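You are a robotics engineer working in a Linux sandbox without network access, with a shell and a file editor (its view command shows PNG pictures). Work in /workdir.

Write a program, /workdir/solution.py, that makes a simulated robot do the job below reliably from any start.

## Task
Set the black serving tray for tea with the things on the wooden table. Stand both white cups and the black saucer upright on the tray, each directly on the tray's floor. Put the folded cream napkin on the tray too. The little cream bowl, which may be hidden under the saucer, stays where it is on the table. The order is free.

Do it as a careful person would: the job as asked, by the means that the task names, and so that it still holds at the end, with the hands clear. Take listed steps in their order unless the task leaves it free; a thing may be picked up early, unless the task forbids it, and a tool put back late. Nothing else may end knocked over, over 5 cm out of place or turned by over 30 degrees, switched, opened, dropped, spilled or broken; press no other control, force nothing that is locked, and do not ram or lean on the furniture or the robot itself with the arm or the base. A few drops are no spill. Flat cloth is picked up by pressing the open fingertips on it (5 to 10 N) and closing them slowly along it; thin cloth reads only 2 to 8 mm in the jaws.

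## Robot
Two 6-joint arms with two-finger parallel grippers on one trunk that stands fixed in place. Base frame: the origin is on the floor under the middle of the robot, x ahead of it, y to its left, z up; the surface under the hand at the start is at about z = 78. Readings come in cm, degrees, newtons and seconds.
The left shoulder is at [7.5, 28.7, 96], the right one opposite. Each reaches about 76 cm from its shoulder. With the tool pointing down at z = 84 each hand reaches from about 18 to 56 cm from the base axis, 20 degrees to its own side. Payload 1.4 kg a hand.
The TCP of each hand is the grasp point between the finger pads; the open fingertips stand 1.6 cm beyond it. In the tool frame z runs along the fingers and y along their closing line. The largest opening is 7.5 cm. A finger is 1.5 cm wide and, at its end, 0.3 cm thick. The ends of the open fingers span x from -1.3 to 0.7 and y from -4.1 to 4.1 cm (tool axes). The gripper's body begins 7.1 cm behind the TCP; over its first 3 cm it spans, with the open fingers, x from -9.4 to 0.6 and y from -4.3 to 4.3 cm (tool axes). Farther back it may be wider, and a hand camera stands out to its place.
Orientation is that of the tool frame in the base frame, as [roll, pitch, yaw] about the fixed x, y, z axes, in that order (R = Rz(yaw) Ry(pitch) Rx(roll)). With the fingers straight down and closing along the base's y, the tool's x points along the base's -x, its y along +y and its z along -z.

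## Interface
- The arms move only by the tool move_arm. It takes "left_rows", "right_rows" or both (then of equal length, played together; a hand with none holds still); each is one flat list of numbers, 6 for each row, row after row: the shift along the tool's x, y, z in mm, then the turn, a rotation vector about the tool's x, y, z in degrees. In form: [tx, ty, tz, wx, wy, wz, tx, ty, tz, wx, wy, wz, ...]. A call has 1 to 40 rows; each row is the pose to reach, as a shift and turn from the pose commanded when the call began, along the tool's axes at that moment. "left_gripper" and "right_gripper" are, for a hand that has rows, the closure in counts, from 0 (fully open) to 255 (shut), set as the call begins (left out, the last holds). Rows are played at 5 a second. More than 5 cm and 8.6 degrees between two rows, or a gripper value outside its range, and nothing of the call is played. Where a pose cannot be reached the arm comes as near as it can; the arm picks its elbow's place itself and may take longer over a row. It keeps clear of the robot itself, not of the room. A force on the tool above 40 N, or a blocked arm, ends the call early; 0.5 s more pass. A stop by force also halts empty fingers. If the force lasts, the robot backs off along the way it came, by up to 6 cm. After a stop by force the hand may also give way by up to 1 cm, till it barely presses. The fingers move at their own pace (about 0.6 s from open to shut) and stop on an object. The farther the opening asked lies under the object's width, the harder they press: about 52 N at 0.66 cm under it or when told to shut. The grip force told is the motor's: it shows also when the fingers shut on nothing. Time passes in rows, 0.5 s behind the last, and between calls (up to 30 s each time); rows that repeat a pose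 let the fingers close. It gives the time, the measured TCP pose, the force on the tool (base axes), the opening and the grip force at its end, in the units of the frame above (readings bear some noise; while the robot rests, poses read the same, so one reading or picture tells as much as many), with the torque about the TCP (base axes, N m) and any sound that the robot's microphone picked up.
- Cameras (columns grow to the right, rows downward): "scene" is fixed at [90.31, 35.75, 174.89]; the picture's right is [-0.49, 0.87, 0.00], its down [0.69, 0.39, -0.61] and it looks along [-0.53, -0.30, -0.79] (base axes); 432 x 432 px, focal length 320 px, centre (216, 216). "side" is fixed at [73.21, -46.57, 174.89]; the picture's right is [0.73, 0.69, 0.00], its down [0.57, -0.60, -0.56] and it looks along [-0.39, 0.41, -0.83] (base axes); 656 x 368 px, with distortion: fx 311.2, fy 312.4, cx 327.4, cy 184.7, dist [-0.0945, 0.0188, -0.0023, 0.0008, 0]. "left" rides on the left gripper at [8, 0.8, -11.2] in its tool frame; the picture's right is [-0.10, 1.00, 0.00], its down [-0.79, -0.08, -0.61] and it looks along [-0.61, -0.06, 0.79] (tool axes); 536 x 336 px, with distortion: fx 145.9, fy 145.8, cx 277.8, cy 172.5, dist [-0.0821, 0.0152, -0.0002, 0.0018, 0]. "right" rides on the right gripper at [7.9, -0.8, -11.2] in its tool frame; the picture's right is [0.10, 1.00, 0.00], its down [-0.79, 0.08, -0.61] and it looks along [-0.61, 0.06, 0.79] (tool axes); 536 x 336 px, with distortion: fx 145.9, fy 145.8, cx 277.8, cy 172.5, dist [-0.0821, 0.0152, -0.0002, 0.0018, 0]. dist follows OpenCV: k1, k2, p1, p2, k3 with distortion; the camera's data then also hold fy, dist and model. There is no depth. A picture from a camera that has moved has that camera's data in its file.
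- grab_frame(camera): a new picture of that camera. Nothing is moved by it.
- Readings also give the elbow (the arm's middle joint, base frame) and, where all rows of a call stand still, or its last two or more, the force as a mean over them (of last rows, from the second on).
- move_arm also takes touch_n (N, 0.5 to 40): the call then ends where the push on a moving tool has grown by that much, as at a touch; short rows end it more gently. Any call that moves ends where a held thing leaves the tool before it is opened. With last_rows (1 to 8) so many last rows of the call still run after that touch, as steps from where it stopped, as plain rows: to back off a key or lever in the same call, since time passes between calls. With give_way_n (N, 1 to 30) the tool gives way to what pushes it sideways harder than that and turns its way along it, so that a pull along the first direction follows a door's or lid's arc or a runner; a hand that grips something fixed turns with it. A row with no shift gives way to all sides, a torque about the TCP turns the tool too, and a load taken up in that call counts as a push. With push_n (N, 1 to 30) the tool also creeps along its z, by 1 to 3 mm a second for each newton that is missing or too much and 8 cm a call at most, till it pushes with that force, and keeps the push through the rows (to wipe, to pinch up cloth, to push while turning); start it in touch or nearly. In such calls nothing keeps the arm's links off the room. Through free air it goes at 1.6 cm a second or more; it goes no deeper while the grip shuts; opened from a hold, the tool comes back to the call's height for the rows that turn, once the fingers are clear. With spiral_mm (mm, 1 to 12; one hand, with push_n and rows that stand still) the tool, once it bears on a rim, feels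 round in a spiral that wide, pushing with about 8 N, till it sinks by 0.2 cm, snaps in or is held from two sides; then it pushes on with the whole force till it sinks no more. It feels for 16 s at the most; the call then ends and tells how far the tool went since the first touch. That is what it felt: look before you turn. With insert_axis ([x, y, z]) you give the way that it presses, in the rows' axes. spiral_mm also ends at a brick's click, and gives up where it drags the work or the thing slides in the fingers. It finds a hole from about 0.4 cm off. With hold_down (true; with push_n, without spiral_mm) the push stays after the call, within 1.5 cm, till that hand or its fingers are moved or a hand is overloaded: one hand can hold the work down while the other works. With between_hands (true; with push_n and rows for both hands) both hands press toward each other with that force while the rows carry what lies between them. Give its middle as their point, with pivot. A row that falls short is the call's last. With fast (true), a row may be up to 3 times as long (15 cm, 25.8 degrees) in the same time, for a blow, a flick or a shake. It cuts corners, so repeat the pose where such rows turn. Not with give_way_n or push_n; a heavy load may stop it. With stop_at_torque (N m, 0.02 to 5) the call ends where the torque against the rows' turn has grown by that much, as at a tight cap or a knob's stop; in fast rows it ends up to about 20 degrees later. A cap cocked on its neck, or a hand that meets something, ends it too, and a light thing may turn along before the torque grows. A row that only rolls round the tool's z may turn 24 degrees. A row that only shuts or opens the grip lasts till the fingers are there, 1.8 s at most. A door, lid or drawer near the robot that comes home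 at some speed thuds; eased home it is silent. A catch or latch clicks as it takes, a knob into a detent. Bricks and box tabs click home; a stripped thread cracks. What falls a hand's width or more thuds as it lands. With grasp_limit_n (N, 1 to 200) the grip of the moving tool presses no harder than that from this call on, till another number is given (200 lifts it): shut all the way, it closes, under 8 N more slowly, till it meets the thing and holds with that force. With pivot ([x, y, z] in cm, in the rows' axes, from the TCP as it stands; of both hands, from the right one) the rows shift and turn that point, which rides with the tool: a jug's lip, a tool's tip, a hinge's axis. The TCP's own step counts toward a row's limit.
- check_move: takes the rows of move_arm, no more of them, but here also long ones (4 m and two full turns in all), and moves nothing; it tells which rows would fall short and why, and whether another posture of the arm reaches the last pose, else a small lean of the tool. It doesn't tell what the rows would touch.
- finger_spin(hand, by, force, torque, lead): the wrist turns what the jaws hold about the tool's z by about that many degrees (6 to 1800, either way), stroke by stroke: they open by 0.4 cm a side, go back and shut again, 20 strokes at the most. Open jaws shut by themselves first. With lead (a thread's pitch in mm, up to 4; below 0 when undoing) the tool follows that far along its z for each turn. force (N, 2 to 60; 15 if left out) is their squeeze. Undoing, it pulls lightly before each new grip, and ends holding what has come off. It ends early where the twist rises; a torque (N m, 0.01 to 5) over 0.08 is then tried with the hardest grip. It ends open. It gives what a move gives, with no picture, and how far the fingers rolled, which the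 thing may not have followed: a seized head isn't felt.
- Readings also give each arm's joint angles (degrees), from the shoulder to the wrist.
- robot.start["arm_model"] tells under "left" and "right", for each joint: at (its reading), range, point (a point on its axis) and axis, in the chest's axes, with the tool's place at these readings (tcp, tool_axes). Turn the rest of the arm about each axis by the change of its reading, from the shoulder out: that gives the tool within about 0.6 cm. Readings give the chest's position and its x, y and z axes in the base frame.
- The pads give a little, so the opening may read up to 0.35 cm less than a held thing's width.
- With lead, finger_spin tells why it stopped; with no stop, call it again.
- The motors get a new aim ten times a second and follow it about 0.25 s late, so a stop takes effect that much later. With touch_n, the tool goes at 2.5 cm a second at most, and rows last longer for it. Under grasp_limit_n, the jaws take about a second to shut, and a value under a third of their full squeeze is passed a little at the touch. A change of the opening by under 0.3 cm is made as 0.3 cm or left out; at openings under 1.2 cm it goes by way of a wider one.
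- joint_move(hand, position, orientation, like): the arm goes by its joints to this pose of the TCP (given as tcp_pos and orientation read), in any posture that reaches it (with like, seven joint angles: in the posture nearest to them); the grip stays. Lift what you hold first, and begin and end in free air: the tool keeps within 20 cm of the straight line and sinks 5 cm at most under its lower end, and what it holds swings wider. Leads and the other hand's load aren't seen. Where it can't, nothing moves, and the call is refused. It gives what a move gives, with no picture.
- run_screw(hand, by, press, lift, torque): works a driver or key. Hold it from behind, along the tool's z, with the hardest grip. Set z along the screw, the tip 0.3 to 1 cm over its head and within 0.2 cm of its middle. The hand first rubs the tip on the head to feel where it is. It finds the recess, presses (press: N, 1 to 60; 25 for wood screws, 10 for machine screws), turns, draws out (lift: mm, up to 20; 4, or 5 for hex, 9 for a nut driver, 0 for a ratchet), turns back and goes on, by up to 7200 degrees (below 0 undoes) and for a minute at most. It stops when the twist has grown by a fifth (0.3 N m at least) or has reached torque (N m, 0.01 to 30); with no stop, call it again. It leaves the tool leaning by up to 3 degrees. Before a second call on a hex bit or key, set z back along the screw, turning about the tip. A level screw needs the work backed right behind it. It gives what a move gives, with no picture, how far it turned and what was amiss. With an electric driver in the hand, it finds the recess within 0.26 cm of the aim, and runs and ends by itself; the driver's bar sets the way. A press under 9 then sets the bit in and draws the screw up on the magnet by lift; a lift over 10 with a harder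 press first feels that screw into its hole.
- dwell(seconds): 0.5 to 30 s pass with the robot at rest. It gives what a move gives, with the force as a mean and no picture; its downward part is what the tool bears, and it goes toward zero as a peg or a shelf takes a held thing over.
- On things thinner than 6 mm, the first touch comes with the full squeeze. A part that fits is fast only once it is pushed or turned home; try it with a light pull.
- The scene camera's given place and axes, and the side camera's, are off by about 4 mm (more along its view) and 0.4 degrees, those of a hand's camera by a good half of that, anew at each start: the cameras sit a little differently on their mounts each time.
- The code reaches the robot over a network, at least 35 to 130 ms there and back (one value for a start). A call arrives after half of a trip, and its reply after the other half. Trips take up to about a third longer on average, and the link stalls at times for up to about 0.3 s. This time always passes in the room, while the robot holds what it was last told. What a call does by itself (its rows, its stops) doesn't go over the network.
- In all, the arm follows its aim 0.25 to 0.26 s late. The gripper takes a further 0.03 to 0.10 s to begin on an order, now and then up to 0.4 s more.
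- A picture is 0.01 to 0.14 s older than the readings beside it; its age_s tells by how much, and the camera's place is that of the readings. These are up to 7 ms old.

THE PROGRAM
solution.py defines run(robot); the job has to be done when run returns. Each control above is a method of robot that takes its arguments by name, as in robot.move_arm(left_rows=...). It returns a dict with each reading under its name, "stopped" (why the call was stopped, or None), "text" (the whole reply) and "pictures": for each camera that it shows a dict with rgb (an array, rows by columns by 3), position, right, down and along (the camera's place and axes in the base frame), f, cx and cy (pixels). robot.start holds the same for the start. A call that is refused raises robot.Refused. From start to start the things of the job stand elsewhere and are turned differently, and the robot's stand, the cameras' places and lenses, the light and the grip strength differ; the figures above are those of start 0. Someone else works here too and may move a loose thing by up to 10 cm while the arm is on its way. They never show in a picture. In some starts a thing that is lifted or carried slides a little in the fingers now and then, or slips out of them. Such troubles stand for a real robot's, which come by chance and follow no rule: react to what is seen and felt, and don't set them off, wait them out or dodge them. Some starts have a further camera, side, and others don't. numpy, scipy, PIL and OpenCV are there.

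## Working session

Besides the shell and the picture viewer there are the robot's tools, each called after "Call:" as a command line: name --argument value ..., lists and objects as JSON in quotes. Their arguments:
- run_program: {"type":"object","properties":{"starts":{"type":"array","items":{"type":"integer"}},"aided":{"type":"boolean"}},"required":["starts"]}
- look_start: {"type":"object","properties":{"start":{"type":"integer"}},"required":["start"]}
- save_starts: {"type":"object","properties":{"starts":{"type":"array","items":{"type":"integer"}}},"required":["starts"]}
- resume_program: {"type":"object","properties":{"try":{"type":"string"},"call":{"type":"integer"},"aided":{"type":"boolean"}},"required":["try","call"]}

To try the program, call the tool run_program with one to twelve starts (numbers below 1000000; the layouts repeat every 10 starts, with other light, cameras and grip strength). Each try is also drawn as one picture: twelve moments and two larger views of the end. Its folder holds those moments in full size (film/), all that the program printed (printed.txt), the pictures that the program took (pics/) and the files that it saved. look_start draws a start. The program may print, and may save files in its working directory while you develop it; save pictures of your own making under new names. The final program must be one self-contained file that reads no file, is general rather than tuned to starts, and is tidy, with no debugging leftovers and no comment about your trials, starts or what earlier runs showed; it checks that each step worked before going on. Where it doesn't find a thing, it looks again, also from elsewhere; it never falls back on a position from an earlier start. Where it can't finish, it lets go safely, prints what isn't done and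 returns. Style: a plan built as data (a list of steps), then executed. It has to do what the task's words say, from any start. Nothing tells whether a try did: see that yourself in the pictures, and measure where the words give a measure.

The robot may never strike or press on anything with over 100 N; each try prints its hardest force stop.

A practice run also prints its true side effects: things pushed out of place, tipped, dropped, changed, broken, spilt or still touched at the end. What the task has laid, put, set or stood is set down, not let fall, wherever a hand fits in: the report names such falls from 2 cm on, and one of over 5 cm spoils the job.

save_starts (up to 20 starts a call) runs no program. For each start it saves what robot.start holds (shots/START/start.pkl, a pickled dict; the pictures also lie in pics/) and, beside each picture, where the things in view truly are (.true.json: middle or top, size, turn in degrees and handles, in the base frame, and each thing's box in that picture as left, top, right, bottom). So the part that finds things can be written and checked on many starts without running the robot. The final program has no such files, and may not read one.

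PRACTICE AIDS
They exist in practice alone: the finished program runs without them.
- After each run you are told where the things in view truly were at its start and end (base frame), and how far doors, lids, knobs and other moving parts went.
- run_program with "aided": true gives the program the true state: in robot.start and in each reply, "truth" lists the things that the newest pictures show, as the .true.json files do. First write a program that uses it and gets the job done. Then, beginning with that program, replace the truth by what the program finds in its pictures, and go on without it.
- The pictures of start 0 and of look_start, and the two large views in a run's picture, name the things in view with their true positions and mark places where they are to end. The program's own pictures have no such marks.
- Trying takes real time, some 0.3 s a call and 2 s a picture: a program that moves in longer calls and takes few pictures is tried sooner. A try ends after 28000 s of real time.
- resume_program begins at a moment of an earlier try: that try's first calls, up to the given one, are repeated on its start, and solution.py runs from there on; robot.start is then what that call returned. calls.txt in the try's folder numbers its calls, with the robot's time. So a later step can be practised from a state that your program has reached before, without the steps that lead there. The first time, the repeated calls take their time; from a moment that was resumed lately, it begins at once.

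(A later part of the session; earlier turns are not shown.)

```bash
cd /workdir; cat src/c_see.py
```

```text
# ---------------------------------------------------------------- seeing

SEARCH_CELL = 0.5
SEARCH_X = np.arange(8.0, 100.0, SEARCH_CELL)
SEARCH_Y = np.arange(-72.0, 72.0, SEARCH_CELL)
TABLE_X, TABLE_Y = (18.0, 92.0), (-62.0, 60.0)       # where things are looked for
PALE = ("cup", "napkin", "bowl")


def level_off(step):
    return step / (np.abs(step) + 0.6)


class View:
    """A picture with its camera, and maps of how pale and how wooden each pixel looks."""

    def __init__(self, picture, in_the_way=(), trust=1.0):
        self.trust = trust
        self.place = np.array(picture["position"], float)
        axes = np.array([picture["right"], picture["down"], picture["along"]], float).T
        self.axes = Rotation.from_matrix(axes).as_matrix()
        self.focal = np.array([picture["f"], picture.get("fy", picture["f"])], float)
        self.centre = np.array([picture["cx"], picture["cy"]], float) - 0.5
        self.lens = np.array(picture.get("dist", np.zeros(5)), float)
        self.rgb = np.asarray(picture["rgb"])[..., :3]
        soft = cv2.GaussianBlur(self.rgb.astype(np.float32), (0, 0), 0.7)
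        self.wood = (soft[..., 0] - soft[..., 1]) / (soft.sum(2) + 20) / 0.1
        self.pale = np.log(soft[..., 2] + 15) / 0.5
        self.light = np.log(soft.mean(2) + 10) / 0.3
        self.red = np.log(soft[..., 0] + 10) / 0.15
        self.blue = (soft @ (1, -3, 2)) / (soft.sum(2) + 20) / 0.06
        self.open = np.ones(self.wood.shape, np.float32)     # 0 where the robot is in the way
        for cloud in in_the_way:
            self.cover(cloud)

    def cover(self, cloud):
        """Marks what lies behind a convex cloud as out of sight."""
        cloud = cloud[(cloud - self.place) @ self.axes[:, 2] > 1]
        if len(cloud) > 2:
            hull = cv2.convexHull(np.round(self.project(cloud)).astype(np.int32))
            cv2.fillConvexPoly(self.open, hull, 0)
            cv2.polylines(self.open, [hull], True, 0, 3)

    def project(self, points):
        q = (points - self.place) @ self.axes
        depth = np.maximum(q[..., 2], 1e-3)
        x, y = q[..., 0] / depth, q[..., 1] / depth
        r2 = np.minimum(x * x + y * y, 9.0)
        k1, k2, p1, p2, k3 = self.lens
        gain = 1 + r2 * (k1 + r2 * (k2 + r2 * k3))
        bent = np.stack([x * gain + 2 * p1 * x * y + p2 * (r2 + 2 * x * x),
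                         y * gain + 2 * p2 * x * y + p1 * (r2 + 2 * y * y)], -1)
        return np.clip(bent * self.focal + self.centre, -3000, 3000)

    def rays(self, pixels):
        matrix = np.array([[self.focal[0], 0, self.centre[0]], [0, self.focal[1], self.centre[1]], [0, 0, 1]])
        flat = cv2.undistortPointsIter(np.asarray(pixels, float).reshape(-1, 1, 2), matrix, self.lens,
                                       None, None, (3, 40, 1e-6)).reshape(-1, 2)
        rays = np.c_[flat, np.ones(len(flat))] @ self.axes.T
        return rays / length(rays)[:, None]

    @staticmethod
    def read(image, pixels):
        return map_coordinates(image, [pixels[..., 1], pixels[..., 0]], order=1, cval=0.0)

    def from_above(self, image, z):
        """The image as it would look from straight above, for things at height z."""
        x, y = np.meshgrid(SEARCH_X, SEARCH_Y, indexing="ij")
        pixels = self.project(np.stack([x, y, np.full_like(x, z)], -1)).astype(np.float32)
        return cv2.remap(image, pixels[..., 0], pixels[..., 1], cv2.INTER_LINEAR)

    def silhouette(self, cloud, count):
        """Points along the outline of a convex cloud, and the outward normals in the picture."""
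        pixels = self.project(cloud)
        hull = cv2.convexHull(pixels.astype(np.float32), returnPoints=False)[:, 0]
        hull = np.r_[hull, hull[0]]
        run = np.r_[0, np.cumsum(length(np.diff(pixels[hull], axis=0)))]

        def at(share):
            return np.stack([np.interp(share * run[-1], run, cloud[hull, k], period=run[-1]) for k in range(3)], -1)

        share = (np.arange(count) + 0.5) / count
        along = self.project(at(share + 0.3 / count)) - self.project(at(share - 0.3 / count))
        normals = along[:, ::-1] * (1, -1) / (length(along)[:, None] + 1e-9)
        points = at(share)
        return points, normals * np.sign(((self.project(points) - pixels.mean(0)) * normals).sum())

    def contrast(self, kind, points, normals, reach):
        """How like an edge of that kind of thing each point looks (-1..1), and whether it is in sight."""
        pixels = self.project(points)
        inner, outer = pixels - reach * normals, pixels + reach * normals

        def rise(image, far=1):
            return self.read(image, pixels + far * reach * normals) - self.read(image, pixels - far * reach * normals)

        def bump(way):
            a, b, c = (self.read(self.light, pixels + k * reach * way) for k in (-1, 0, 1))
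            return level_off(2.5 * np.hypot(a - c, a + c - 2 * b))

        if kind in PALE:
            value = level_off(-rise(self.pale))
        elif kind == "glossy":       # black glaze, seen at a slant, may mirror the windows
            red = rise(self.red)
            value = 0.45 * level_off(1.5 * rise(self.wood)) + 0.7 * level_off(np.maximum(red, -0.8 * red) / 2)
        elif kind == "faint":        # black on black: a thin line, and a little bluer inside
            value = 0.6 * (bump(normals) - bump(normals[:, ::-1] * (1, -1))) - 0.4 * level_off(rise(self.blue, 2))
        else:
            value = level_off(1.5 * rise(self.wood))
        seen = np.minimum(self.read(self.open, inner), self.read(self.open, outer)) > 0.99
        return seen * value, seen


@dataclass
class Sighting:
    thing: Thing
    quality: float                   # mean contrast along the part of the outline in sight
    seen: float                      # that part's share
    fits: list = None                # the single views' sightings behind a merged one


def fit_outline(view, guess):
    """Shifts, sizes and turns a thing on its level until its outline lies on the picture's edges."""
    kind, thing, size = guess.kind, guess, np.ones(3)
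    spread = np.array([1.2, 1.2] + {"tray": [0.015, 2.0], "napkin": [0.05, 4.0, 0.05]}.get(kind, [0.025]))
    cloud = SHAPES[kind] * np.r_[guess.half / NAPKIN, 1]

    def unpack(x):
        x = np.pad(x, ((0, 0), (0, 5 - x.shape[1])))
        none = np.zeros(len(x))
        return np.c_[x[:, :2], none], np.exp(np.c_[x[:, 2] + x[:, 4], x[:, 2] - x[:, 4], none]), x[:, 3]

    for reach, share in ((2.5, 1.0), (1.4, 0.3)):
        points, normals = view.silhouette(thing.to_base(cloud * size), 96 if kind == "tray" else 56)
        own = thing.to_own(points)

        def edges(x):
            shift, stretch, yaw = unpack(x)
            moved = (own * stretch[:, None]) @ turn("z", thing.yaw + yaw).transpose(0, 2, 1)
            return view.contrast(kind, moved + (thing.foot + shift)[:, None], normals, reach)

        best = climb(lambda x: edges(x)[0].mean(1) - 0.003 * length(x / spread) ** 2,
                     np.zeros(len(spread)), share * spread, rounds=6, batch=200)[0]
        values, seen = edges(best[None])
        shift, stretch, yaw = (part[0] for part in unpack(best[None]))
        thing, size = replace(thing, foot=thing.foot + shift, yaw=thing.yaw + yaw), size * stretch
    if kind == "napkin":
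        thing.half = guess.half * size[:2]
    return Sighting(thing, values.sum() / max(seen.sum(), 1), seen.mean())


def candidates(views, kind, z, count):
    """The likeliest places of a thing with its foot at z: alike inside, unlike just outside."""
    size = {"tray": 30, "napkin": 14, "saucer": 11}.get(kind, 8)
    span = np.arange(-size, size + 0.01, SEARCH_CELL)
    cells = grid(span, span, [0]).reshape(len(span), len(span), 3)
    level = z + {"tray": 2.0, "napkin": 0.3, "cup": 4.5}.get(kind, 2.2)
    looks = sight = 0
    for view in views:
        plain = np.clip((1.5 - view.wood) / 0.8, 0, 1)
        white = np.clip((view.pale - np.percentile(view.pale, 99) + 2.0) / 1.2, 0, 1)
        image = {"tray": plain, "saucer": plain * (1 - white)}.get(kind, plain * white)
        looks = looks + view.from_above((image * view.open).astype(np.float32), level)
        sight = sight + view.from_above(view.open, level)
    looks = np.where(sight > 0.5, looks / np.maximum(sight, 0.5), 0.4).astype(np.float32)
    yaws = {"tray": np.arange(0, 180, 5), "napkin": np.arange(0, 180, 10)}.get(kind, [0])
    scores = []
    for yaw in yaws:
        own = cells @ turn("z", yaw)
        if kind == "tray":
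            depth = box_depth(own, TRAY_OUTER - (0.8, 0))
        elif kind == "napkin":
            depth = box_depth(own, NAPKIN)
        else:
            depth = RADIUS[kind] - length(own)
        inside, around = (depth > 0.3) & (depth < 5), (depth < -0.5) & (depth > -2.8)
        scores.append(cv2.filter2D(looks, -1, (inside / inside.sum() - around / around.sum()).astype(np.float32)))
    best, which = np.max(scores, 0), np.argmax(scores, 0)
    x, y = np.meshgrid(SEARCH_X, SEARCH_Y, indexing="ij")
    best[(x < TABLE_X[0]) | (x > TABLE_X[1]) | (y < TABLE_Y[0]) | (y > TABLE_Y[1])] = -1
    found = []
    for _ in range(count):
        i = np.unravel_index(best.argmax(), best.shape)
        if best[i] > 0.15:
            found.append(Thing(kind, np.array([x[i], y[i], z]), float(yaws[which[i]])))
        best[np.hypot(x - x[i], y - y[i]) < 7] = -1
    return found


def handle_direction(views, cups):
    """The direction of a cup's handle; cups holds the cup as it lies in each view."""
    angles = np.arange(0, 360, 5)
    total = np.zeros(len(angles))
    for view, cup in zip(views, cups):
        body = np.zeros(view.wood.shape, np.float32)
        outline = view.project(view.silhouette(SHAPES["cup"] * (1.1, 1.1, 1.02) + cup.foot, 40)[0])
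        cv2.fillConvexPoly(body, np.round(outline).astype(np.int32), 1)
        pixels = view.project(HANDLE @ turn("z", angles).transpose(0, 2, 1) + cup.foot)
        shown = view.read(view.open * (1 - body), pixels) > 0.5
        pale = view.read(view.pale, pixels)
        sides = [np.where(np.roll(shown, k, 0), np.roll(pale, k, 0), -np.inf) for k in (4, -4)]
        beside = np.where(np.isfinite(np.maximum(*sides)), np.maximum(*sides), pale)
        total += np.where(shown, np.clip(pale - beside, -0.5, 1.5) - 0.2, 0).mean(1)
    return float(angles[(total + 0.5 * (np.roll(total, 1) + np.roll(total, -1))).argmax()])


def fit_dish(view, guess, span):
    """A cup's or saucer's place as a hand camera sees it: free in height and, a little, in lean."""
    kind, rim = guess.kind, HEIGHT[guess.kind] * UP
    look = "glossy" if kind == "saucer" else kind
    ring = heading(np.arange(0, 360, 9))
    x = np.zeros(5)

    def lean(x):
        return Rotation.from_rotvec(np.radians(np.c_[x[:, 3:], np.zeros(len(x))])).as_matrix() @ guess.lean

    def placed(points, x):
        return (points - rim) @ lean(x).transpose(0, 2, 1) + (guess.foot + guess.lean @ rim + x[:, :3])[:, None]

    for stage, reach in enumerate((3.5, 2.2, 1.4, 1.0)):
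        cloud = placed(SHAPES[kind], x[None])[0]
        points, normals = view.silhouette(cloud, 72)
        own = (points - placed(rim[None], x[None])[0]) @ lean(x[None])[0] + rim

        def score(tries):
            values, seen = view.contrast(look, placed(own, tries), normals, reach)
            total = values.sum(1) / np.maximum(seen.sum(1), 40)
            if kind == "cup" and stage:
                on, within, below = (view.project(placed(r * ring + rim - z * UP, tries))
                                     for r, z in ((4.42, 0), (3.8, 0), (5.0, 0)))
                ridge = view.read(view.light, on) - (view.read(view.light, within) + view.read(view.light, below)) / 2
                total = total + 0.4 * (view.read(view.open, on) * ridge / (np.abs(ridge) + 1)).mean(1)
            return total - 0.006 * length(tries[:, 2:] / (1.0, 4.0, 4.0)) ** 2

        if stage == 0:
            steps = np.arange(-span, span + 0.01, 0.35)
            tries = grid(steps, steps, [-1.2, -0.6, 0, 0.6, 1.2], [0], [0])
            x = tries[score(tries).argmax()]
        x = climb(score, x, np.array([0.6, 0.6, 0.5, 3, 3]) / (1 + 0.7 * stage), rounds=10)[0]
    values, seen = view.contrast(look, placed(own, x[None]), normals, 1.5)
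    found = replace(guess, foot=placed(np.zeros((1, 3)), x[None])[0, 0], lean=lean(x[None])[0])
    return Sighting(found, values.sum() / max(seen.sum(), 1), seen.mean())


def plumb_error(view):
    """The turn that takes a hand camera's read axes to its true ones, from the room's upright edges.

    Returns None where too few edges agree."""
    grey = cv2.cvtColor(np.ascontiguousarray(view.rgb), cv2.COLOR_RGB2GRAY) / 255.0
    lines = cv2.createLineSegmentDetector().detect((255 * grey ** 0.6).astype(np.uint8))[0]
    if lines is None:
        return None
    ends = lines.reshape(-1, 2, 2).astype(float)
    size = length(ends[:, 0] - ends[:, 1])
    rays = view.rays(ends).reshape(-1, 2, 3)
    normals = np.cross(rays[:, 0], rays[:, 1])
    normals /= length(normals)[:, None] + 1e-12
    level = length(rays.mean(1)[:, :2])
    keep = (size > 12) & (level > 0.5) & (np.abs(normals[:, 2]) < 0.22 * level) & (view.read(view.open, ends.mean(1)) > 0.99)
    normals, size, level = normals[keep], size[keep], level[keep]
    steps = np.radians(np.arange(-8, 8.01, 0.15))
    uprights = grid(steps, steps, [1])
    misfit = np.degrees(uprights @ normals.T / level) / (0.35 + 12 / size)
    best = (np.exp(-0.5 * misfit ** 2) @ size).argmax()
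    if (np.abs(misfit[best]) < 2).sum() < 5 or np.abs(uprights[best, :2]).max() >= steps[-1]:
        return None
    return Rotation.from_rotvec([uprights[best, 1], -uprights[best, 0], 0]).as_matrix()


@dataclass
class Scene:
    tray: Thing = None
    saucer: Thing = None
    napkin: Thing = None
    bowl: Thing = None
    cups: list = field(default_factory=list)

    def solids(self, *but):
        things = [self.tray, self.saucer, self.bowl, *self.cups]
        return [t for t in things if t is not None and not any(t is b for b in but)]

    def depth_on_tray(self, points):
        return box_depth(self.tray.to_own(points), TRAY_FLOOR)

    def missing(self):
        return ([kind for kind in ("tray", "saucer", "napkin") if getattr(self, kind) is None]
                + ["cup"] * (2 - len(self.cups)))


def sight(views, guess, offsets=None):
    """One thing fitted in every view, and the merged result; offsets are the views' own errors."""
    offsets = np.zeros((len(views), 3)) if offsets is None else offsets
    fits = [fit_outline(view, replace(guess, foot=guess.foot + offset)) for view, offset in zip(views, offsets)]
    weights = np.array([view.trust * fit.seen ** 2 * max(fit.quality - 0.3, 0.01) ** 2 + 1e-9
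                        for view, fit in zip(views, fits)])
    weights /= weights.sum()

    def mean(values):
        return weights @ np.array(values)

    thing = replace(guess, foot=mean([fit.thing.foot for fit in fits] - offsets),
                    yaw=mean([fit.thing.yaw for fit in fits]), half=mean([fit.thing.half for fit in fits]))
    return Sighting(thing, mean([fit.quality for fit in fits]), mean([fit.seen for fit in fits]), fits)


def best_of(sightings, least):
    good = [s for s in sightings if s.quality >= least and s.seen > 0.3]
    return max(good, key=lambda s: s.quality * s.seen ** 0.3, default=None)


def saucer_on_tray(views, offsets, scene):
    """The saucer if it stands on the tray, where its outline hardly shows."""
    tray = scene.tray
    feet = tray.to_base(grid(np.arange(-16, 16.1, 0.4), np.arange(-12, 12.1, 0.4), [FLOOR_Z - TABLE_Z]))
    total = count = 0
    for view, offset in zip(views, offsets):
        for cup in scene.cups:
            view.cover(1.1 * SHAPES["cup"] + cup.foot + offset)
        if scene.napkin:
            view.cover(scene.napkin.to_base(mirrored([(*scene.napkin.half + 0.3, 0.5)])) + offset)
        points, normals = view.silhouette(SHAPES["saucer"] + tray.foot, 72)
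        values, seen = view.contrast("faint", points - tray.foot + (feet + offset)[:, None], normals, 1.2)
        total, count = total + view.trust * values.sum(1), count + view.trust * np.maximum(seen.sum(1), 50)
    score = total / count
    return Thing("saucer", feet[score.argmax()]) if score.max() > 0.16 else None


def read_scene(views, before):
    """Finds all things in the views; before is the scene as last known."""
    scene = Scene()
    tray = best_of([sight(views, guess) for guess in candidates(views, "tray", TABLE_Z, 2)], 0.42)
    if tray is None:
        return scene
    scene.tray = tray.thing
    offsets = np.array([(fit.thing.foot - tray.thing.foot) * (fit.quality > 0.42 and fit.seen > 0.5) for fit in tray.fits])

    def level(guess):
        return replace(guess, foot=np.r_[guess.foot[:2], FLOOR_Z if scene.depth_on_tray(guess.foot) > 0 else TABLE_Z])

    napkin = best_of([sight(views, level(guess), offsets) for guess in candidates(views, "napkin", TABLE_Z, 2)], 0.5)
    scene.napkin = napkin and napkin.thing

    rounds = []
    for guess in candidates(views, "cup", TABLE_Z, 9):
        if scene.napkin and box_depth(scene.napkin.to_own(guess.foot), scene.napkin.half) > 1.0:
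            continue
        cup = best_of([sight(views, level(guess), offsets)], 0.5)
        if scene.depth_on_tray(guess.foot) < 0:
            bowl = best_of([sight(views, replace(guess, kind="bowl"), offsets)], 0.5)
            former = before.bowl is not None and bowl and length(bowl.thing.foot - before.bowl.foot) < 3
            if bowl and (cup is None or bowl.quality + 0.15 * former > cup.quality + 0.03):
                cup = bowl
        if cup and all(length(cup.thing.foot - other.thing.foot) > 6 for other in rounds):
            rounds.append(cup)
    rounds.sort(key=lambda s: -s.quality)
    scene.bowl = next((s.thing for s in rounds if s.thing.kind == "bowl"), None)
    for cup in [s for s in rounds if s.thing.kind == "cup"][:2]:
        cup.thing.yaw = handle_direction(views, [fit.thing for fit in cup.fits])
        scene.cups.append(cup.thing)

    z = TABLE_Z + (HEIGHT["bowl"] if scene.bowl is None else 0)
    saucer = best_of([sight(views, guess, offsets) for guess in candidates(views, "saucer", z, 3)], 0.58)
    if saucer:
        scene.saucer = saucer.thing
        scene.bowl = scene.bowl or Thing("bowl", np.r_[saucer.thing.foot[:2], TABLE_Z])
    else:
        scene.saucer = saucer_on_tray(views, offsets, scene)
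    return scene
```

```bash
cd /workdir; cat src/d_plan.py src/e_arm.py
```

```text
# ---------------------------------------------------------------- planning

HANDS = ("right", "left")
HEADS = np.arange(0.0, 360.0, 12.0)
FINGERTIPS = np.array([-0.3, 0.0, 1.6])              # between the tips, in the tool's frame
PINCHED = np.array([0.2, 0.0, 1.0])                  # the middle of a pinched fold
PICK_OPENING = {"cup": 4.4, "saucer": 3.5}
RELEASE_OPENING = {"cup": 2.4, "saucer": 1.6}
PINCH_FROM_END = 4.8                 # the napkin is pinched this far from its end
NAPKIN_HANG = 15.0
NO_WAY = -99.0                       # the merit of what can't be done


def clearance(points, things):
    """The least distance from each set of points (..., n, 3) to these things."""
    least = np.full(points.shape[:-2], 9.0)
    for thing in things:
        own = thing.to_own(points)
        if thing.kind == "tray":
            aside = np.maximum(box_depth(own, TRAY_FLOOR + 0.3), -box_depth(own, TRAY_OUTER))
            above = own[..., 2] - TRAY_HEIGHT
        else:
            aside = length(own[..., :2]) - RADIUS[thing.kind]
            above = own[..., 2] - HEIGHT[thing.kind]
            if thing.kind == "cup":
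                aside = np.minimum(aside, length(own[..., :2] - (6.0, 0)) - 1.4)
        gap = np.where((aside > 0) & (above > 0), np.hypot(aside, above), np.maximum(aside, above))
        least = np.minimum(least, gap.min(-1))
    return least


def merit(hand, tcp, frame, opening, things, shifts=(), enough=15.0):
    """How good poses are: room around the gripper plus slack in the joints, also after the shifts."""
    tcp, frame = np.broadcast_arrays(tcp[..., None], frame)
    tcp = tcp[..., 0]
    ease = np.min([slack(hand, tcp + shift, frame) for shift in (0, *shifts)], axis=0)
    result = np.full(ease.shape, NO_WAY)
    can = ease >= 0
    if can.any():
        points = np.concatenate(gripper_parts(opening))
        points = points[(points @ frame[can][:, 2].T + tcp[can][:, 2]).min(1) < TABLE_Z + 10]
        room = clearance(tcp[can][:, None] + points @ frame[can].transpose(0, 2, 1), things) if len(points) else 9
        result[can] = np.where(room > 0.2, np.minimum(room, 2.5) + 1.5 * np.minimum(ease[can] / enough, 1), NO_WAY)
    return result


@dataclass
class Grasp:
    """A way to hold a dish by its wall, given for head 0; other heads turn it about the dish's axis."""
    kind: str
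    frame: np.ndarray
    offset: np.ndarray               # from the dish's foot to the TCP
    back: np.ndarray                 # from there to where the fingers are clear of it
    cost: float = 0.0

    def pose(self, foot, head, lean=UPRIGHT):
        spin = lean @ turn("z", head)
        return foot + spin @ self.offset, spin @ self.frame

    def way_out(self, head, lean=UPRIGHT):
        return lean @ turn("z", head) @ self.back

    def merit(self, hand, feet, things, opening, lean=UPRIGHT):
        """For each foot (first axis) and each of HEADS."""
        tcp, frame = self.pose(feet[:, None], HEADS, lean)
        return merit(hand, tcp, frame, opening, things, [4.5 * UP, self.way_out(HEADS, lean)])


def cup_grasp(side, tilt):
    frame = turn("x", -5.0 * side) @ tool_frame(0, tilt)         # the wall flares by about 5 degrees
    offset = np.array([0, side * (RADIUS["cup"] - 0.35), HEIGHT["cup"] - 1.5]) + 0.3 * frame[:, 0]
    return Grasp("cup", frame, offset, 5.0 * UP, (max(tilt - 20, 0) / 25) ** 2)


def saucer_grasp(roll):
    frame = tool_frame(0, 57, roll)
    return Grasp("saucer", frame, np.array([-6.8, 0, 1.75]), -4.5 * frame[:, 2])


GRASPS = {"cup": [cup_grasp(side, tilt) for side in (1, -1) for tilt in (8, 20, 30, 40, 48)],
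          "saucer": [saucer_grasp(roll) for roll in (90, -90)]}


def lies_low(dish):
    """Whether it is the saucer with little room for a finger beneath it."""
    return dish.kind == "saucer" and dish.foot[2] < TABLE_Z + 1.5


def pick_opening(dish):
    return 2.2 if lies_low(dish) else PICK_OPENING[dish.kind]


def picks(scene, dish):
    """Each (hand, grasp, merit for each of HEADS) with which a dish can be picked up."""
    under = [scene.bowl] if dish.kind == "saucer" and not lies_low(dish) else []
    found = []
    for hand in HANDS:
        for grasp in GRASPS[dish.kind]:
            value = grasp.merit(hand, dish.foot[None], scene.solids(dish, *under), pick_opening(dish), dish.lean)[0]
            if dish.kind == "cup":
                from_handle = np.abs(wrap(HEADS + 90 * np.sign(grasp.offset[1]) - dish.yaw))
                value = np.where(from_handle >= 60, value - np.maximum(100 - from_handle, 0) / 50, NO_WAY)
            if value.max() > NO_WAY / 2:
                found.append((hand, grasp, value - grasp.cost))
    return found


def pinching(point, frames):
    """The TCP whose fingertips are as low as this point of the cloth, with the pinch right over it."""
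    return point - frames @ PINCHED * (1, 1, 0) - frames @ FINGERTIPS * UP


def lay_merit(scene, hand, middles, way):
    """For laying the napkin about these middles, pinched end leading along way: the merits and tilts."""
    tilts = np.array([15.0, 25.0, 35.0])
    frames = tool_frame(np.full(3, way + 90), tilts)
    tcp = pinching(middles[:, None] + (NAPKIN[0] - PINCH_FROM_END) * heading(way), frames)
    value = merit(hand, tcp, frames, 7.5, scene.solids(), [NAPKIN_HANG * (UP - heading(way))]) - np.abs(tilts - 30) / 40
    return value.max(1), tilts[value.argmax(1)]


def napkin_hand(scene):
    return "right" if scene.napkin.foot[1] < 10 or scene.depth_on_tray(scene.napkin.foot) > 0 else "left"


def gaps(spots, fixed):
    """The free space between things on the tray, and to its walls, for a batch of layouts.

    A spot is (kind, places, half sizes along the tray's axes); gaps among the first so many are left out."""
    to_wall = {"saucer": 6.6, "cup": 3.4, "napkin": -0.6}
    between = {("cup", "cup"): 9.6, ("cup", "saucer"): 11.7, ("cup", "napkin"): 3.1, ("napkin", "saucer"): 7.2}
    found = []
    for i, (kind, places, half) in enumerate(spots):
        if i >= fixed:
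            found += list((TRAY_FLOOR - half - np.abs(places) - to_wall[kind]).T)
            for other, there, other_half in spots[:i]:
                found.append(-box_depth(places - there, half + other_half) - between[tuple(sorted((kind, other)))])
    return np.array(found)


def spot_of(scene, thing):
    half = np.zeros(2)
    if thing.kind == "napkin":
        half = np.abs(turn("z", thing.yaw - scene.tray.yaw)[:2, :2]) @ thing.half
        half = np.maximum(half - 0.3 * (half - np.sort(thing.half)[::1 if half[0] < half[1] else -1]), 0)
    return thing.kind, scene.tray.to_own(thing.foot)[None, :2], half


def arrange(scene, staying, moving):
    """Places on the tray for the moving things that leave most room and that the arms can serve.

    Returns them as things, in the same order, and the least gap."""
    cell = 1.6
    axes = [np.arange(-n, n + 1) * cell for n in (9, 7)]
    feet = scene.tray.to_base(grid(*axes, [FLOOR_Z - TABLE_Z]))
    choices = []                     # for each moving thing: its possible (yaw, half sizes, map of merits)
    for thing in moving:
        if thing.kind != "napkin":
            maps = [value.max() + grasp.merit(hand, feet, scene.solids(*moving), RELEASE_OPENING[thing.kind]).max(1)
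                    for hand, grasp, value in picks(scene, thing)]
            way = 0.003 * length(feet - thing.foot) ** 2 * (thing.kind == "cup")
            choices.append([(0.0, np.zeros(2), np.max(maps or [np.zeros(len(feet))], 0) - way + np.min(way))])
        elif scene.depth_on_tray(thing.foot) > 0:
            choices.append([(thing.yaw, spot_of(scene, thing)[2], np.zeros(len(feet)))])
        else:
            ways = scene.tray.yaw + np.arange(4) * 90
            choices.append([(way, NAPKIN[::(-1) ** k], lay_merit(scene, napkin_hand(scene), feet, way)[0])
                            for k, way in enumerate(ways)])
    fixed = [spot_of(scene, thing) for thing in staying]
    rng = np.random.default_rng(0)
    results = []
    for choice in product(*choices):
        maps = [np.maximum(value, -8).reshape(len(axes[0]), -1) for _, _, value in choice]

        def spots(x):
            return fixed + [(thing.kind, x[:, 2 * i:2 * i + 2], choice[i][1]) for i, thing in enumerate(moving)]

        def score(x):
            ease = sum(map_coordinates(value, (x[:, 2 * i:2 * i + 2] / cell + (9, 7)).T, order=1, mode="nearest")
                       for i, value in enumerate(maps))
            return 0.2 * ease - 0.6 * logsumexp(-gaps(spots(x), len(fixed)) / 0.6, axis=0)

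        room = np.concatenate([TRAY_FLOOR - np.maximum(half, RADIUS.get(thing.kind, 0))
                               for thing, (_, half, _) in zip(moving, choice)])
        seeds = rng.uniform(-room, room, (12000, len(room)))
        for seed in seeds[np.argsort(-score(seeds))[:6]]:
            x, value = climb(score, seed, np.full(len(seed), 1.2), rounds=14)
            results.append((value, x, choice, gaps(spots(x[None]), len(fixed)).min()))
    _, x, choice, least = max(results, key=lambda result: result[0])
    return [replace(thing, foot=scene.tray.to_base(np.r_[x[2 * i:2 * i + 2], FLOOR_Z - TABLE_Z]), yaw=choice[i][0])
            for i, thing in enumerate(moving)], least


@dataclass
class Transfer:
    hand: str
    grasp: Grasp
    pick_head: float
    place_head: float


def plan_transfer(scene, dish, foot, to_come, options):
    """The best of the pick options for standing a dish on foot; to_come are things yet to be set."""
    best, best_value = None, NO_WAY / 2
    for hand, grasp, pick in options:
        place = grasp.merit(hand, foot[None], scene.solids(dish), RELEASE_OPENING[dish.kind])[0]
        spin = HEADS[None] - HEADS[:, None]
        value = pick[:, None] + place[None] - np.abs(wrap(spin)) / 200
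        if dish.kind == "cup":
            handle = foot + 6.2 * heading(dish.yaw + spin) + 3.4 * UP
            room = clearance(handle[..., None, :], [t for t in scene.solids(dish) + to_come if t.kind == "cup"]) - 1.3
            value = np.where(room > 0.3, value + np.minimum(room, 3) / 2, NO_WAY)
            value += 0.4 * np.minimum(scene.depth_on_tray(handle), 1.5)
        if value.max() > best_value:
            i, j = np.unravel_index(value.argmax(), value.shape)
            best, best_value = Transfer(hand, grasp, HEADS[i], HEADS[j]), value.max()
    if best is None:
        raise NoWay(f"no way to bring the {dish.kind} to its place")
    return best


def bearing(hand, point):
    out = point - YAW_AXIS[hand]
    return np.degrees(np.arctan2(out[1], out[0]))


def carry_path(hand, start, goal, load, things):
    """Level poses that swing a load (points in the tool's frame) about the shoulder, as low as is safe."""
    (tcp0, frame0), (tcp1, frame1) = start, goal
    joints0, joints1 = joints_for(hand, tcp0, frame0), joints_for(hand, tcp1, frame1)
    change = frame1 @ frame0.T
    likely = (joints1 - joints0) @ (1, 0, 0, 0, 0, -1)
    spin = likely + wrap(np.degrees(np.arctan2(change[1, 0], change[0, 0])) - likely)
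    count = int(max(length(tcp1 - tcp0) / 1.8, abs(spin) / 4.5)) + 2
    axis = YAW_AXIS[hand] * (1, 1, 0)
    radii = np.linspace(length((tcp0 - axis)[:2]), length((tcp1 - axis)[:2]), count)
    path = axis + radii[:, None] * heading(np.linspace(bearing(hand, tcp0), bearing(hand, tcp1), count))
    frames = turn("z", np.linspace(0, spin, count)) @ frame0
    heights = tcp1[2] + np.arange(3.5, 14, 0.5)
    points = np.concatenate(gripper_parts(1.0) + [load]) @ frames.transpose(0, 2, 1) + path[:, None]
    free = np.array([clearance(points + z * UP, things) >= 2.0 for z in heights])
    free[-1] = True
    needed = heights[free.argmax(0)]
    apart = np.abs(np.arange(count)[:, None] - np.arange(count))
    path[:, 2] = (needed - 0.6 * np.maximum(apart - 1, 0)).max(1)
    return [(overhead(hand, p, frame, p[2], 0), frame) for p, frame in zip(path, frames)]


def pinch_merit(scene, hand, napkin, shifts):
    """For pinching the napkin near its right end after these shifts: merits, tips and frames."""
    head = bearing(hand, napkin.foot) + wrap(napkin.yaw + 90 - bearing(hand, napkin.foot), 180)
    frames = tool_frame(np.full(3, head), np.array([24.0, 30.0, 35.0]))
    tips = napkin.foot + shifts + max(napkin.half[0] - PINCH_FROM_END, 0) * heading(head - 90) + 0.4 * UP
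    value = merit(hand, pinching(tips[:, None], frames), frames, 7.5, scene.solids(), enough=22) + (0, 0.2, 0.3)
    return value.max(1), tips, frames[value.argmax(1)]


def plan_drag(scene, hand):
    """The shift of the napkin over the table that makes it easiest to pinch; often none is needed."""
    napkin = scene.napkin
    shifts = grid(np.arange(-20, 21, 2), np.arange(-20, 21, 2), [0])
    edge = napkin.to_base(grid(np.linspace(-1, 1, 9), np.linspace(-1, 1, 5), [0]) * np.r_[napkin.half, 0])
    room = np.array([clearance(edge + share * shifts[:, None], scene.solids()) for share in (0, 0.25, 0.5, 0.75, 1)])
    value = pinch_merit(scene, hand, napkin, shifts)[0]
    value = np.where(shifts.any(1), value - 0.05 * np.maximum(length(shifts), 6), value + 9 * (value > 3.1))
    value[room.min(0) < min(1.5, room[0, 0])] = NO_WAY
    if value.max() < NO_WAY / 2:
        raise NoWay("the napkin can't be brought within reach")
    return shifts[value.argmax()]


def plan_slide(scene, napkin, shift):
    """Hand, tip and frame for sliding the napkin by shift under the shut fingertips."""
    best, best_value = None, NO_WAY / 2
    for hand in HANDS:
        azimuth = bearing(hand, napkin.foot)
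        options = grid(azimuth + np.arange(-45, 46, 15), [10, 25, 40, 48, 55], [90, -90], [1.5, 3.5])
        frames = tool_frame(*options[:, :3].T)
        tips = napkin.foot + options[:, 3:] * shift / length(shift) + 0.4 * UP
        value = np.min([merit(hand, tips + share * shift - frames @ FINGERTIPS, frames, 0, scene.solids(), [3 * UP])
                        for share in (0, 0.5, 1)], axis=0)
        value -= options[:, 3] / 10 + np.abs(options[:, 0] - azimuth) / 100 + (options[:, 1] / 60) ** 2
        if value.max() > best_value:
            best, best_value = (hand, tips[value.argmax()], frames[value.argmax()]), value.max()
    if best is None:
        raise NoWay("the napkin is out of reach")
    return best


# ---------------------------------------------------------------- moving

JOINT_LAG = np.array([0.2, 0.65, 0.5, 0.25, 0.2, 0.2])       # degrees by which friction holds a joint back
JOINT_STIFFNESS = np.array([80, 80, 80, 10, 10, 10.0])       # N m per radian
TRAVEL_Z = 92.0


def steps_between(start, goal, step):
    """Poses along the straight line from start to goal, the goal included."""
    (tcp0, frame0), (tcp1, frame1) = start, goal
    spin = Rotation.from_matrix(frame0.T @ frame1).as_rotvec()
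    count = int(max(length(tcp1 - tcp0) / step, np.degrees(length(spin)) / 4.5)) + 1
    return [(tcp0 + share * (tcp1 - tcp0), frame0 @ Rotation.from_rotvec(share * spin).as_matrix())
            for share in np.arange(1, count + 1) / count]


class Arm:
    """One arm, moved with an allowance for the friction in its joints."""

    def __init__(self, robot, hand):
        self.robot, self.hand, self.reply = robot, hand, robot.start
        self.drag = np.zeros(6)      # the way each joint went last, -1..1

    def reading(self, name):
        return np.array(self.reply[f"{self.hand}_{name}"])

    @property
    def tcp(self):
        return self.reading("tcp_pos")

    @property
    def frame(self):
        return Rotation.from_euler("xyz", self.reading("orientation"), degrees=True).as_matrix()

    @property
    def joints(self):
        return joints_for(self.hand, self.tcp, self.frame)

    def parts(self):
        return arm_parts(self.hand, self.tcp, self.frame, self.reading("width"))

    def send(self, rows, opening=None, **options):
        options[f"{self.hand}_rows"] = [float(v) for v in np.ravel(rows)]
        if opening is not None:
            options[f"{self.hand}_gripper"] = int(round(255 * (1 - opening / 7.5)))
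        self.reply = self.robot.move_arm(**options)
        if self.reply["stopped"]:
            raise Trouble(f"the {self.hand} arm stopped: {self.reply['stopped']}")

    def rows(self, commanded, aims):
        """The rows that lead from the commanded joint angles through the aims."""
        bones0, frame0 = skeleton(self.hand, commanded)
        return [np.r_[10 * (bones[-1] - bones0[-1]) @ frame0, Rotation.from_matrix(frame0.T @ frame).as_rotvec(degrees=True)]
                for bones, frame in (skeleton(self.hand, aim) for aim in aims)]

    def follow(self, poses, opening=None):
        for first in range(0, len(poses), 40):
            joints, aims = self.joints, []
            commanded = joints + JOINT_LAG * self.drag
            for pose in poses[first:first + 40]:
                joints, before = joints_for(self.hand, *pose), joints
                self.drag = np.clip(self.drag + (joints - before) / 0.5, -1, 1)
                aims.append(joints + JOINT_LAG * self.drag)
            self.send(self.rows(commanded, aims), opening)
        if length(self.tcp - poses[-1][0]) > 4:
            raise Trouble(f"the {self.hand} arm fell short")

    def move(self, tcp, frame=None, step=2.0, opening=None, within=None):
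        """Goes in a straight line; with within, once more if it ends farther off than that."""
        goal = (tcp, self.frame if frame is None else frame)
        self.follow(steps_between((self.tcp, self.frame), goal, step) + [goal], opening)
        if within and length(self.tcp - tcp) > within:
            self.follow([goal] * 2)

    def rise(self, z, step=2.0):
        if self.tcp[2] < z - 1:
            self.move(overhead(self.hand, self.tcp, self.frame, z), step=step)

    def swing(self, tcp, frame, opening=None):
        """Goes by the joints, never dipping below the line between the two heights."""
        start, goal = self.joints, joints_for(self.hand, tcp, frame)
        poses, last = [], (self.tcp, self.frame)
        for share in np.linspace(0, 1, int(np.abs(goal - start).max() / 3.5) + 2)[1:]:
            bones, turned = skeleton(self.hand, start + share * (goal - start))
            place = overhead(self.hand, bones[-1], turned, self.tcp[2] + share * (tcp[2] - self.tcp[2]), 0)
            poses += steps_between(last, (place, turned), 3.0)
            last = poses[-1]
        self.follow(poses, opening)

    def travel(self, tcp, frame, opening=None):
        """Goes to a pose by way of a height that clears everything on the table."""
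        self.rise(TRAVEL_Z)
        self.swing(overhead(self.hand, tcp, frame, TRAVEL_Z), frame, opening)
        if length(self.tcp - tcp) > 1:
            self.move(tcp, frame)

    def park(self):
        azimuth = 50 if self.hand == "left" else -50
        tcp = YAW_AXIS[self.hand] + 21 * heading(azimuth) + 2 * UP
        if length(self.tcp - tcp) > 3:
            self.travel(tcp, tool_frame(azimuth, 8))

    def grip(self, opening, rows=4, force=200):
        self.send(np.zeros((rows, 6)), opening, grasp_limit_n=force)

    def touch_down(self, rows=12):
        """Sinks straight down until the hand, or what it holds, bears on something."""
        self.send(np.zeros((rows, 6)), push_n=3, insert_axis=[float(v) for v in -UP @ self.frame])

    def press(self, force):
        """Presses down by so much more, without the soft arm sliding the tips sideways."""
        joints = self.joints
        lever = [(skeleton(self.hand, joints + d)[0][-1, 2] - self.tcp[2]) / np.radians(0.1) / 100 for d in 0.1 * np.eye(6)]
        change = np.degrees(-force * np.array(lever) / JOINT_STIFFNESS)
        self.send(self.rows(joints, [joints + min(k / 3, 1) * change for k in range(1, 7)]))

    def press_until(self, force, tries):
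        for _ in range(tries):
            if self.reading("force")[2] >= force:
                break
            self.press(2.5)

    def look(self, trust=1.0):
        picture = self.robot.grab_frame(camera=self.hand)["pictures"][self.hand]
        return View(picture, self.parts()[-5:-1], trust)

    def look_level(self, trust=1.0):
        """A view whose camera is set right by the plumb line, and the turn that this took."""
        view = self.look(trust)
        error = plumb_error(view)
        if error is not None:
            view.axes, view.place = error @ view.axes, self.tcp + error @ (view.place - self.tcp)
        return view, error
```

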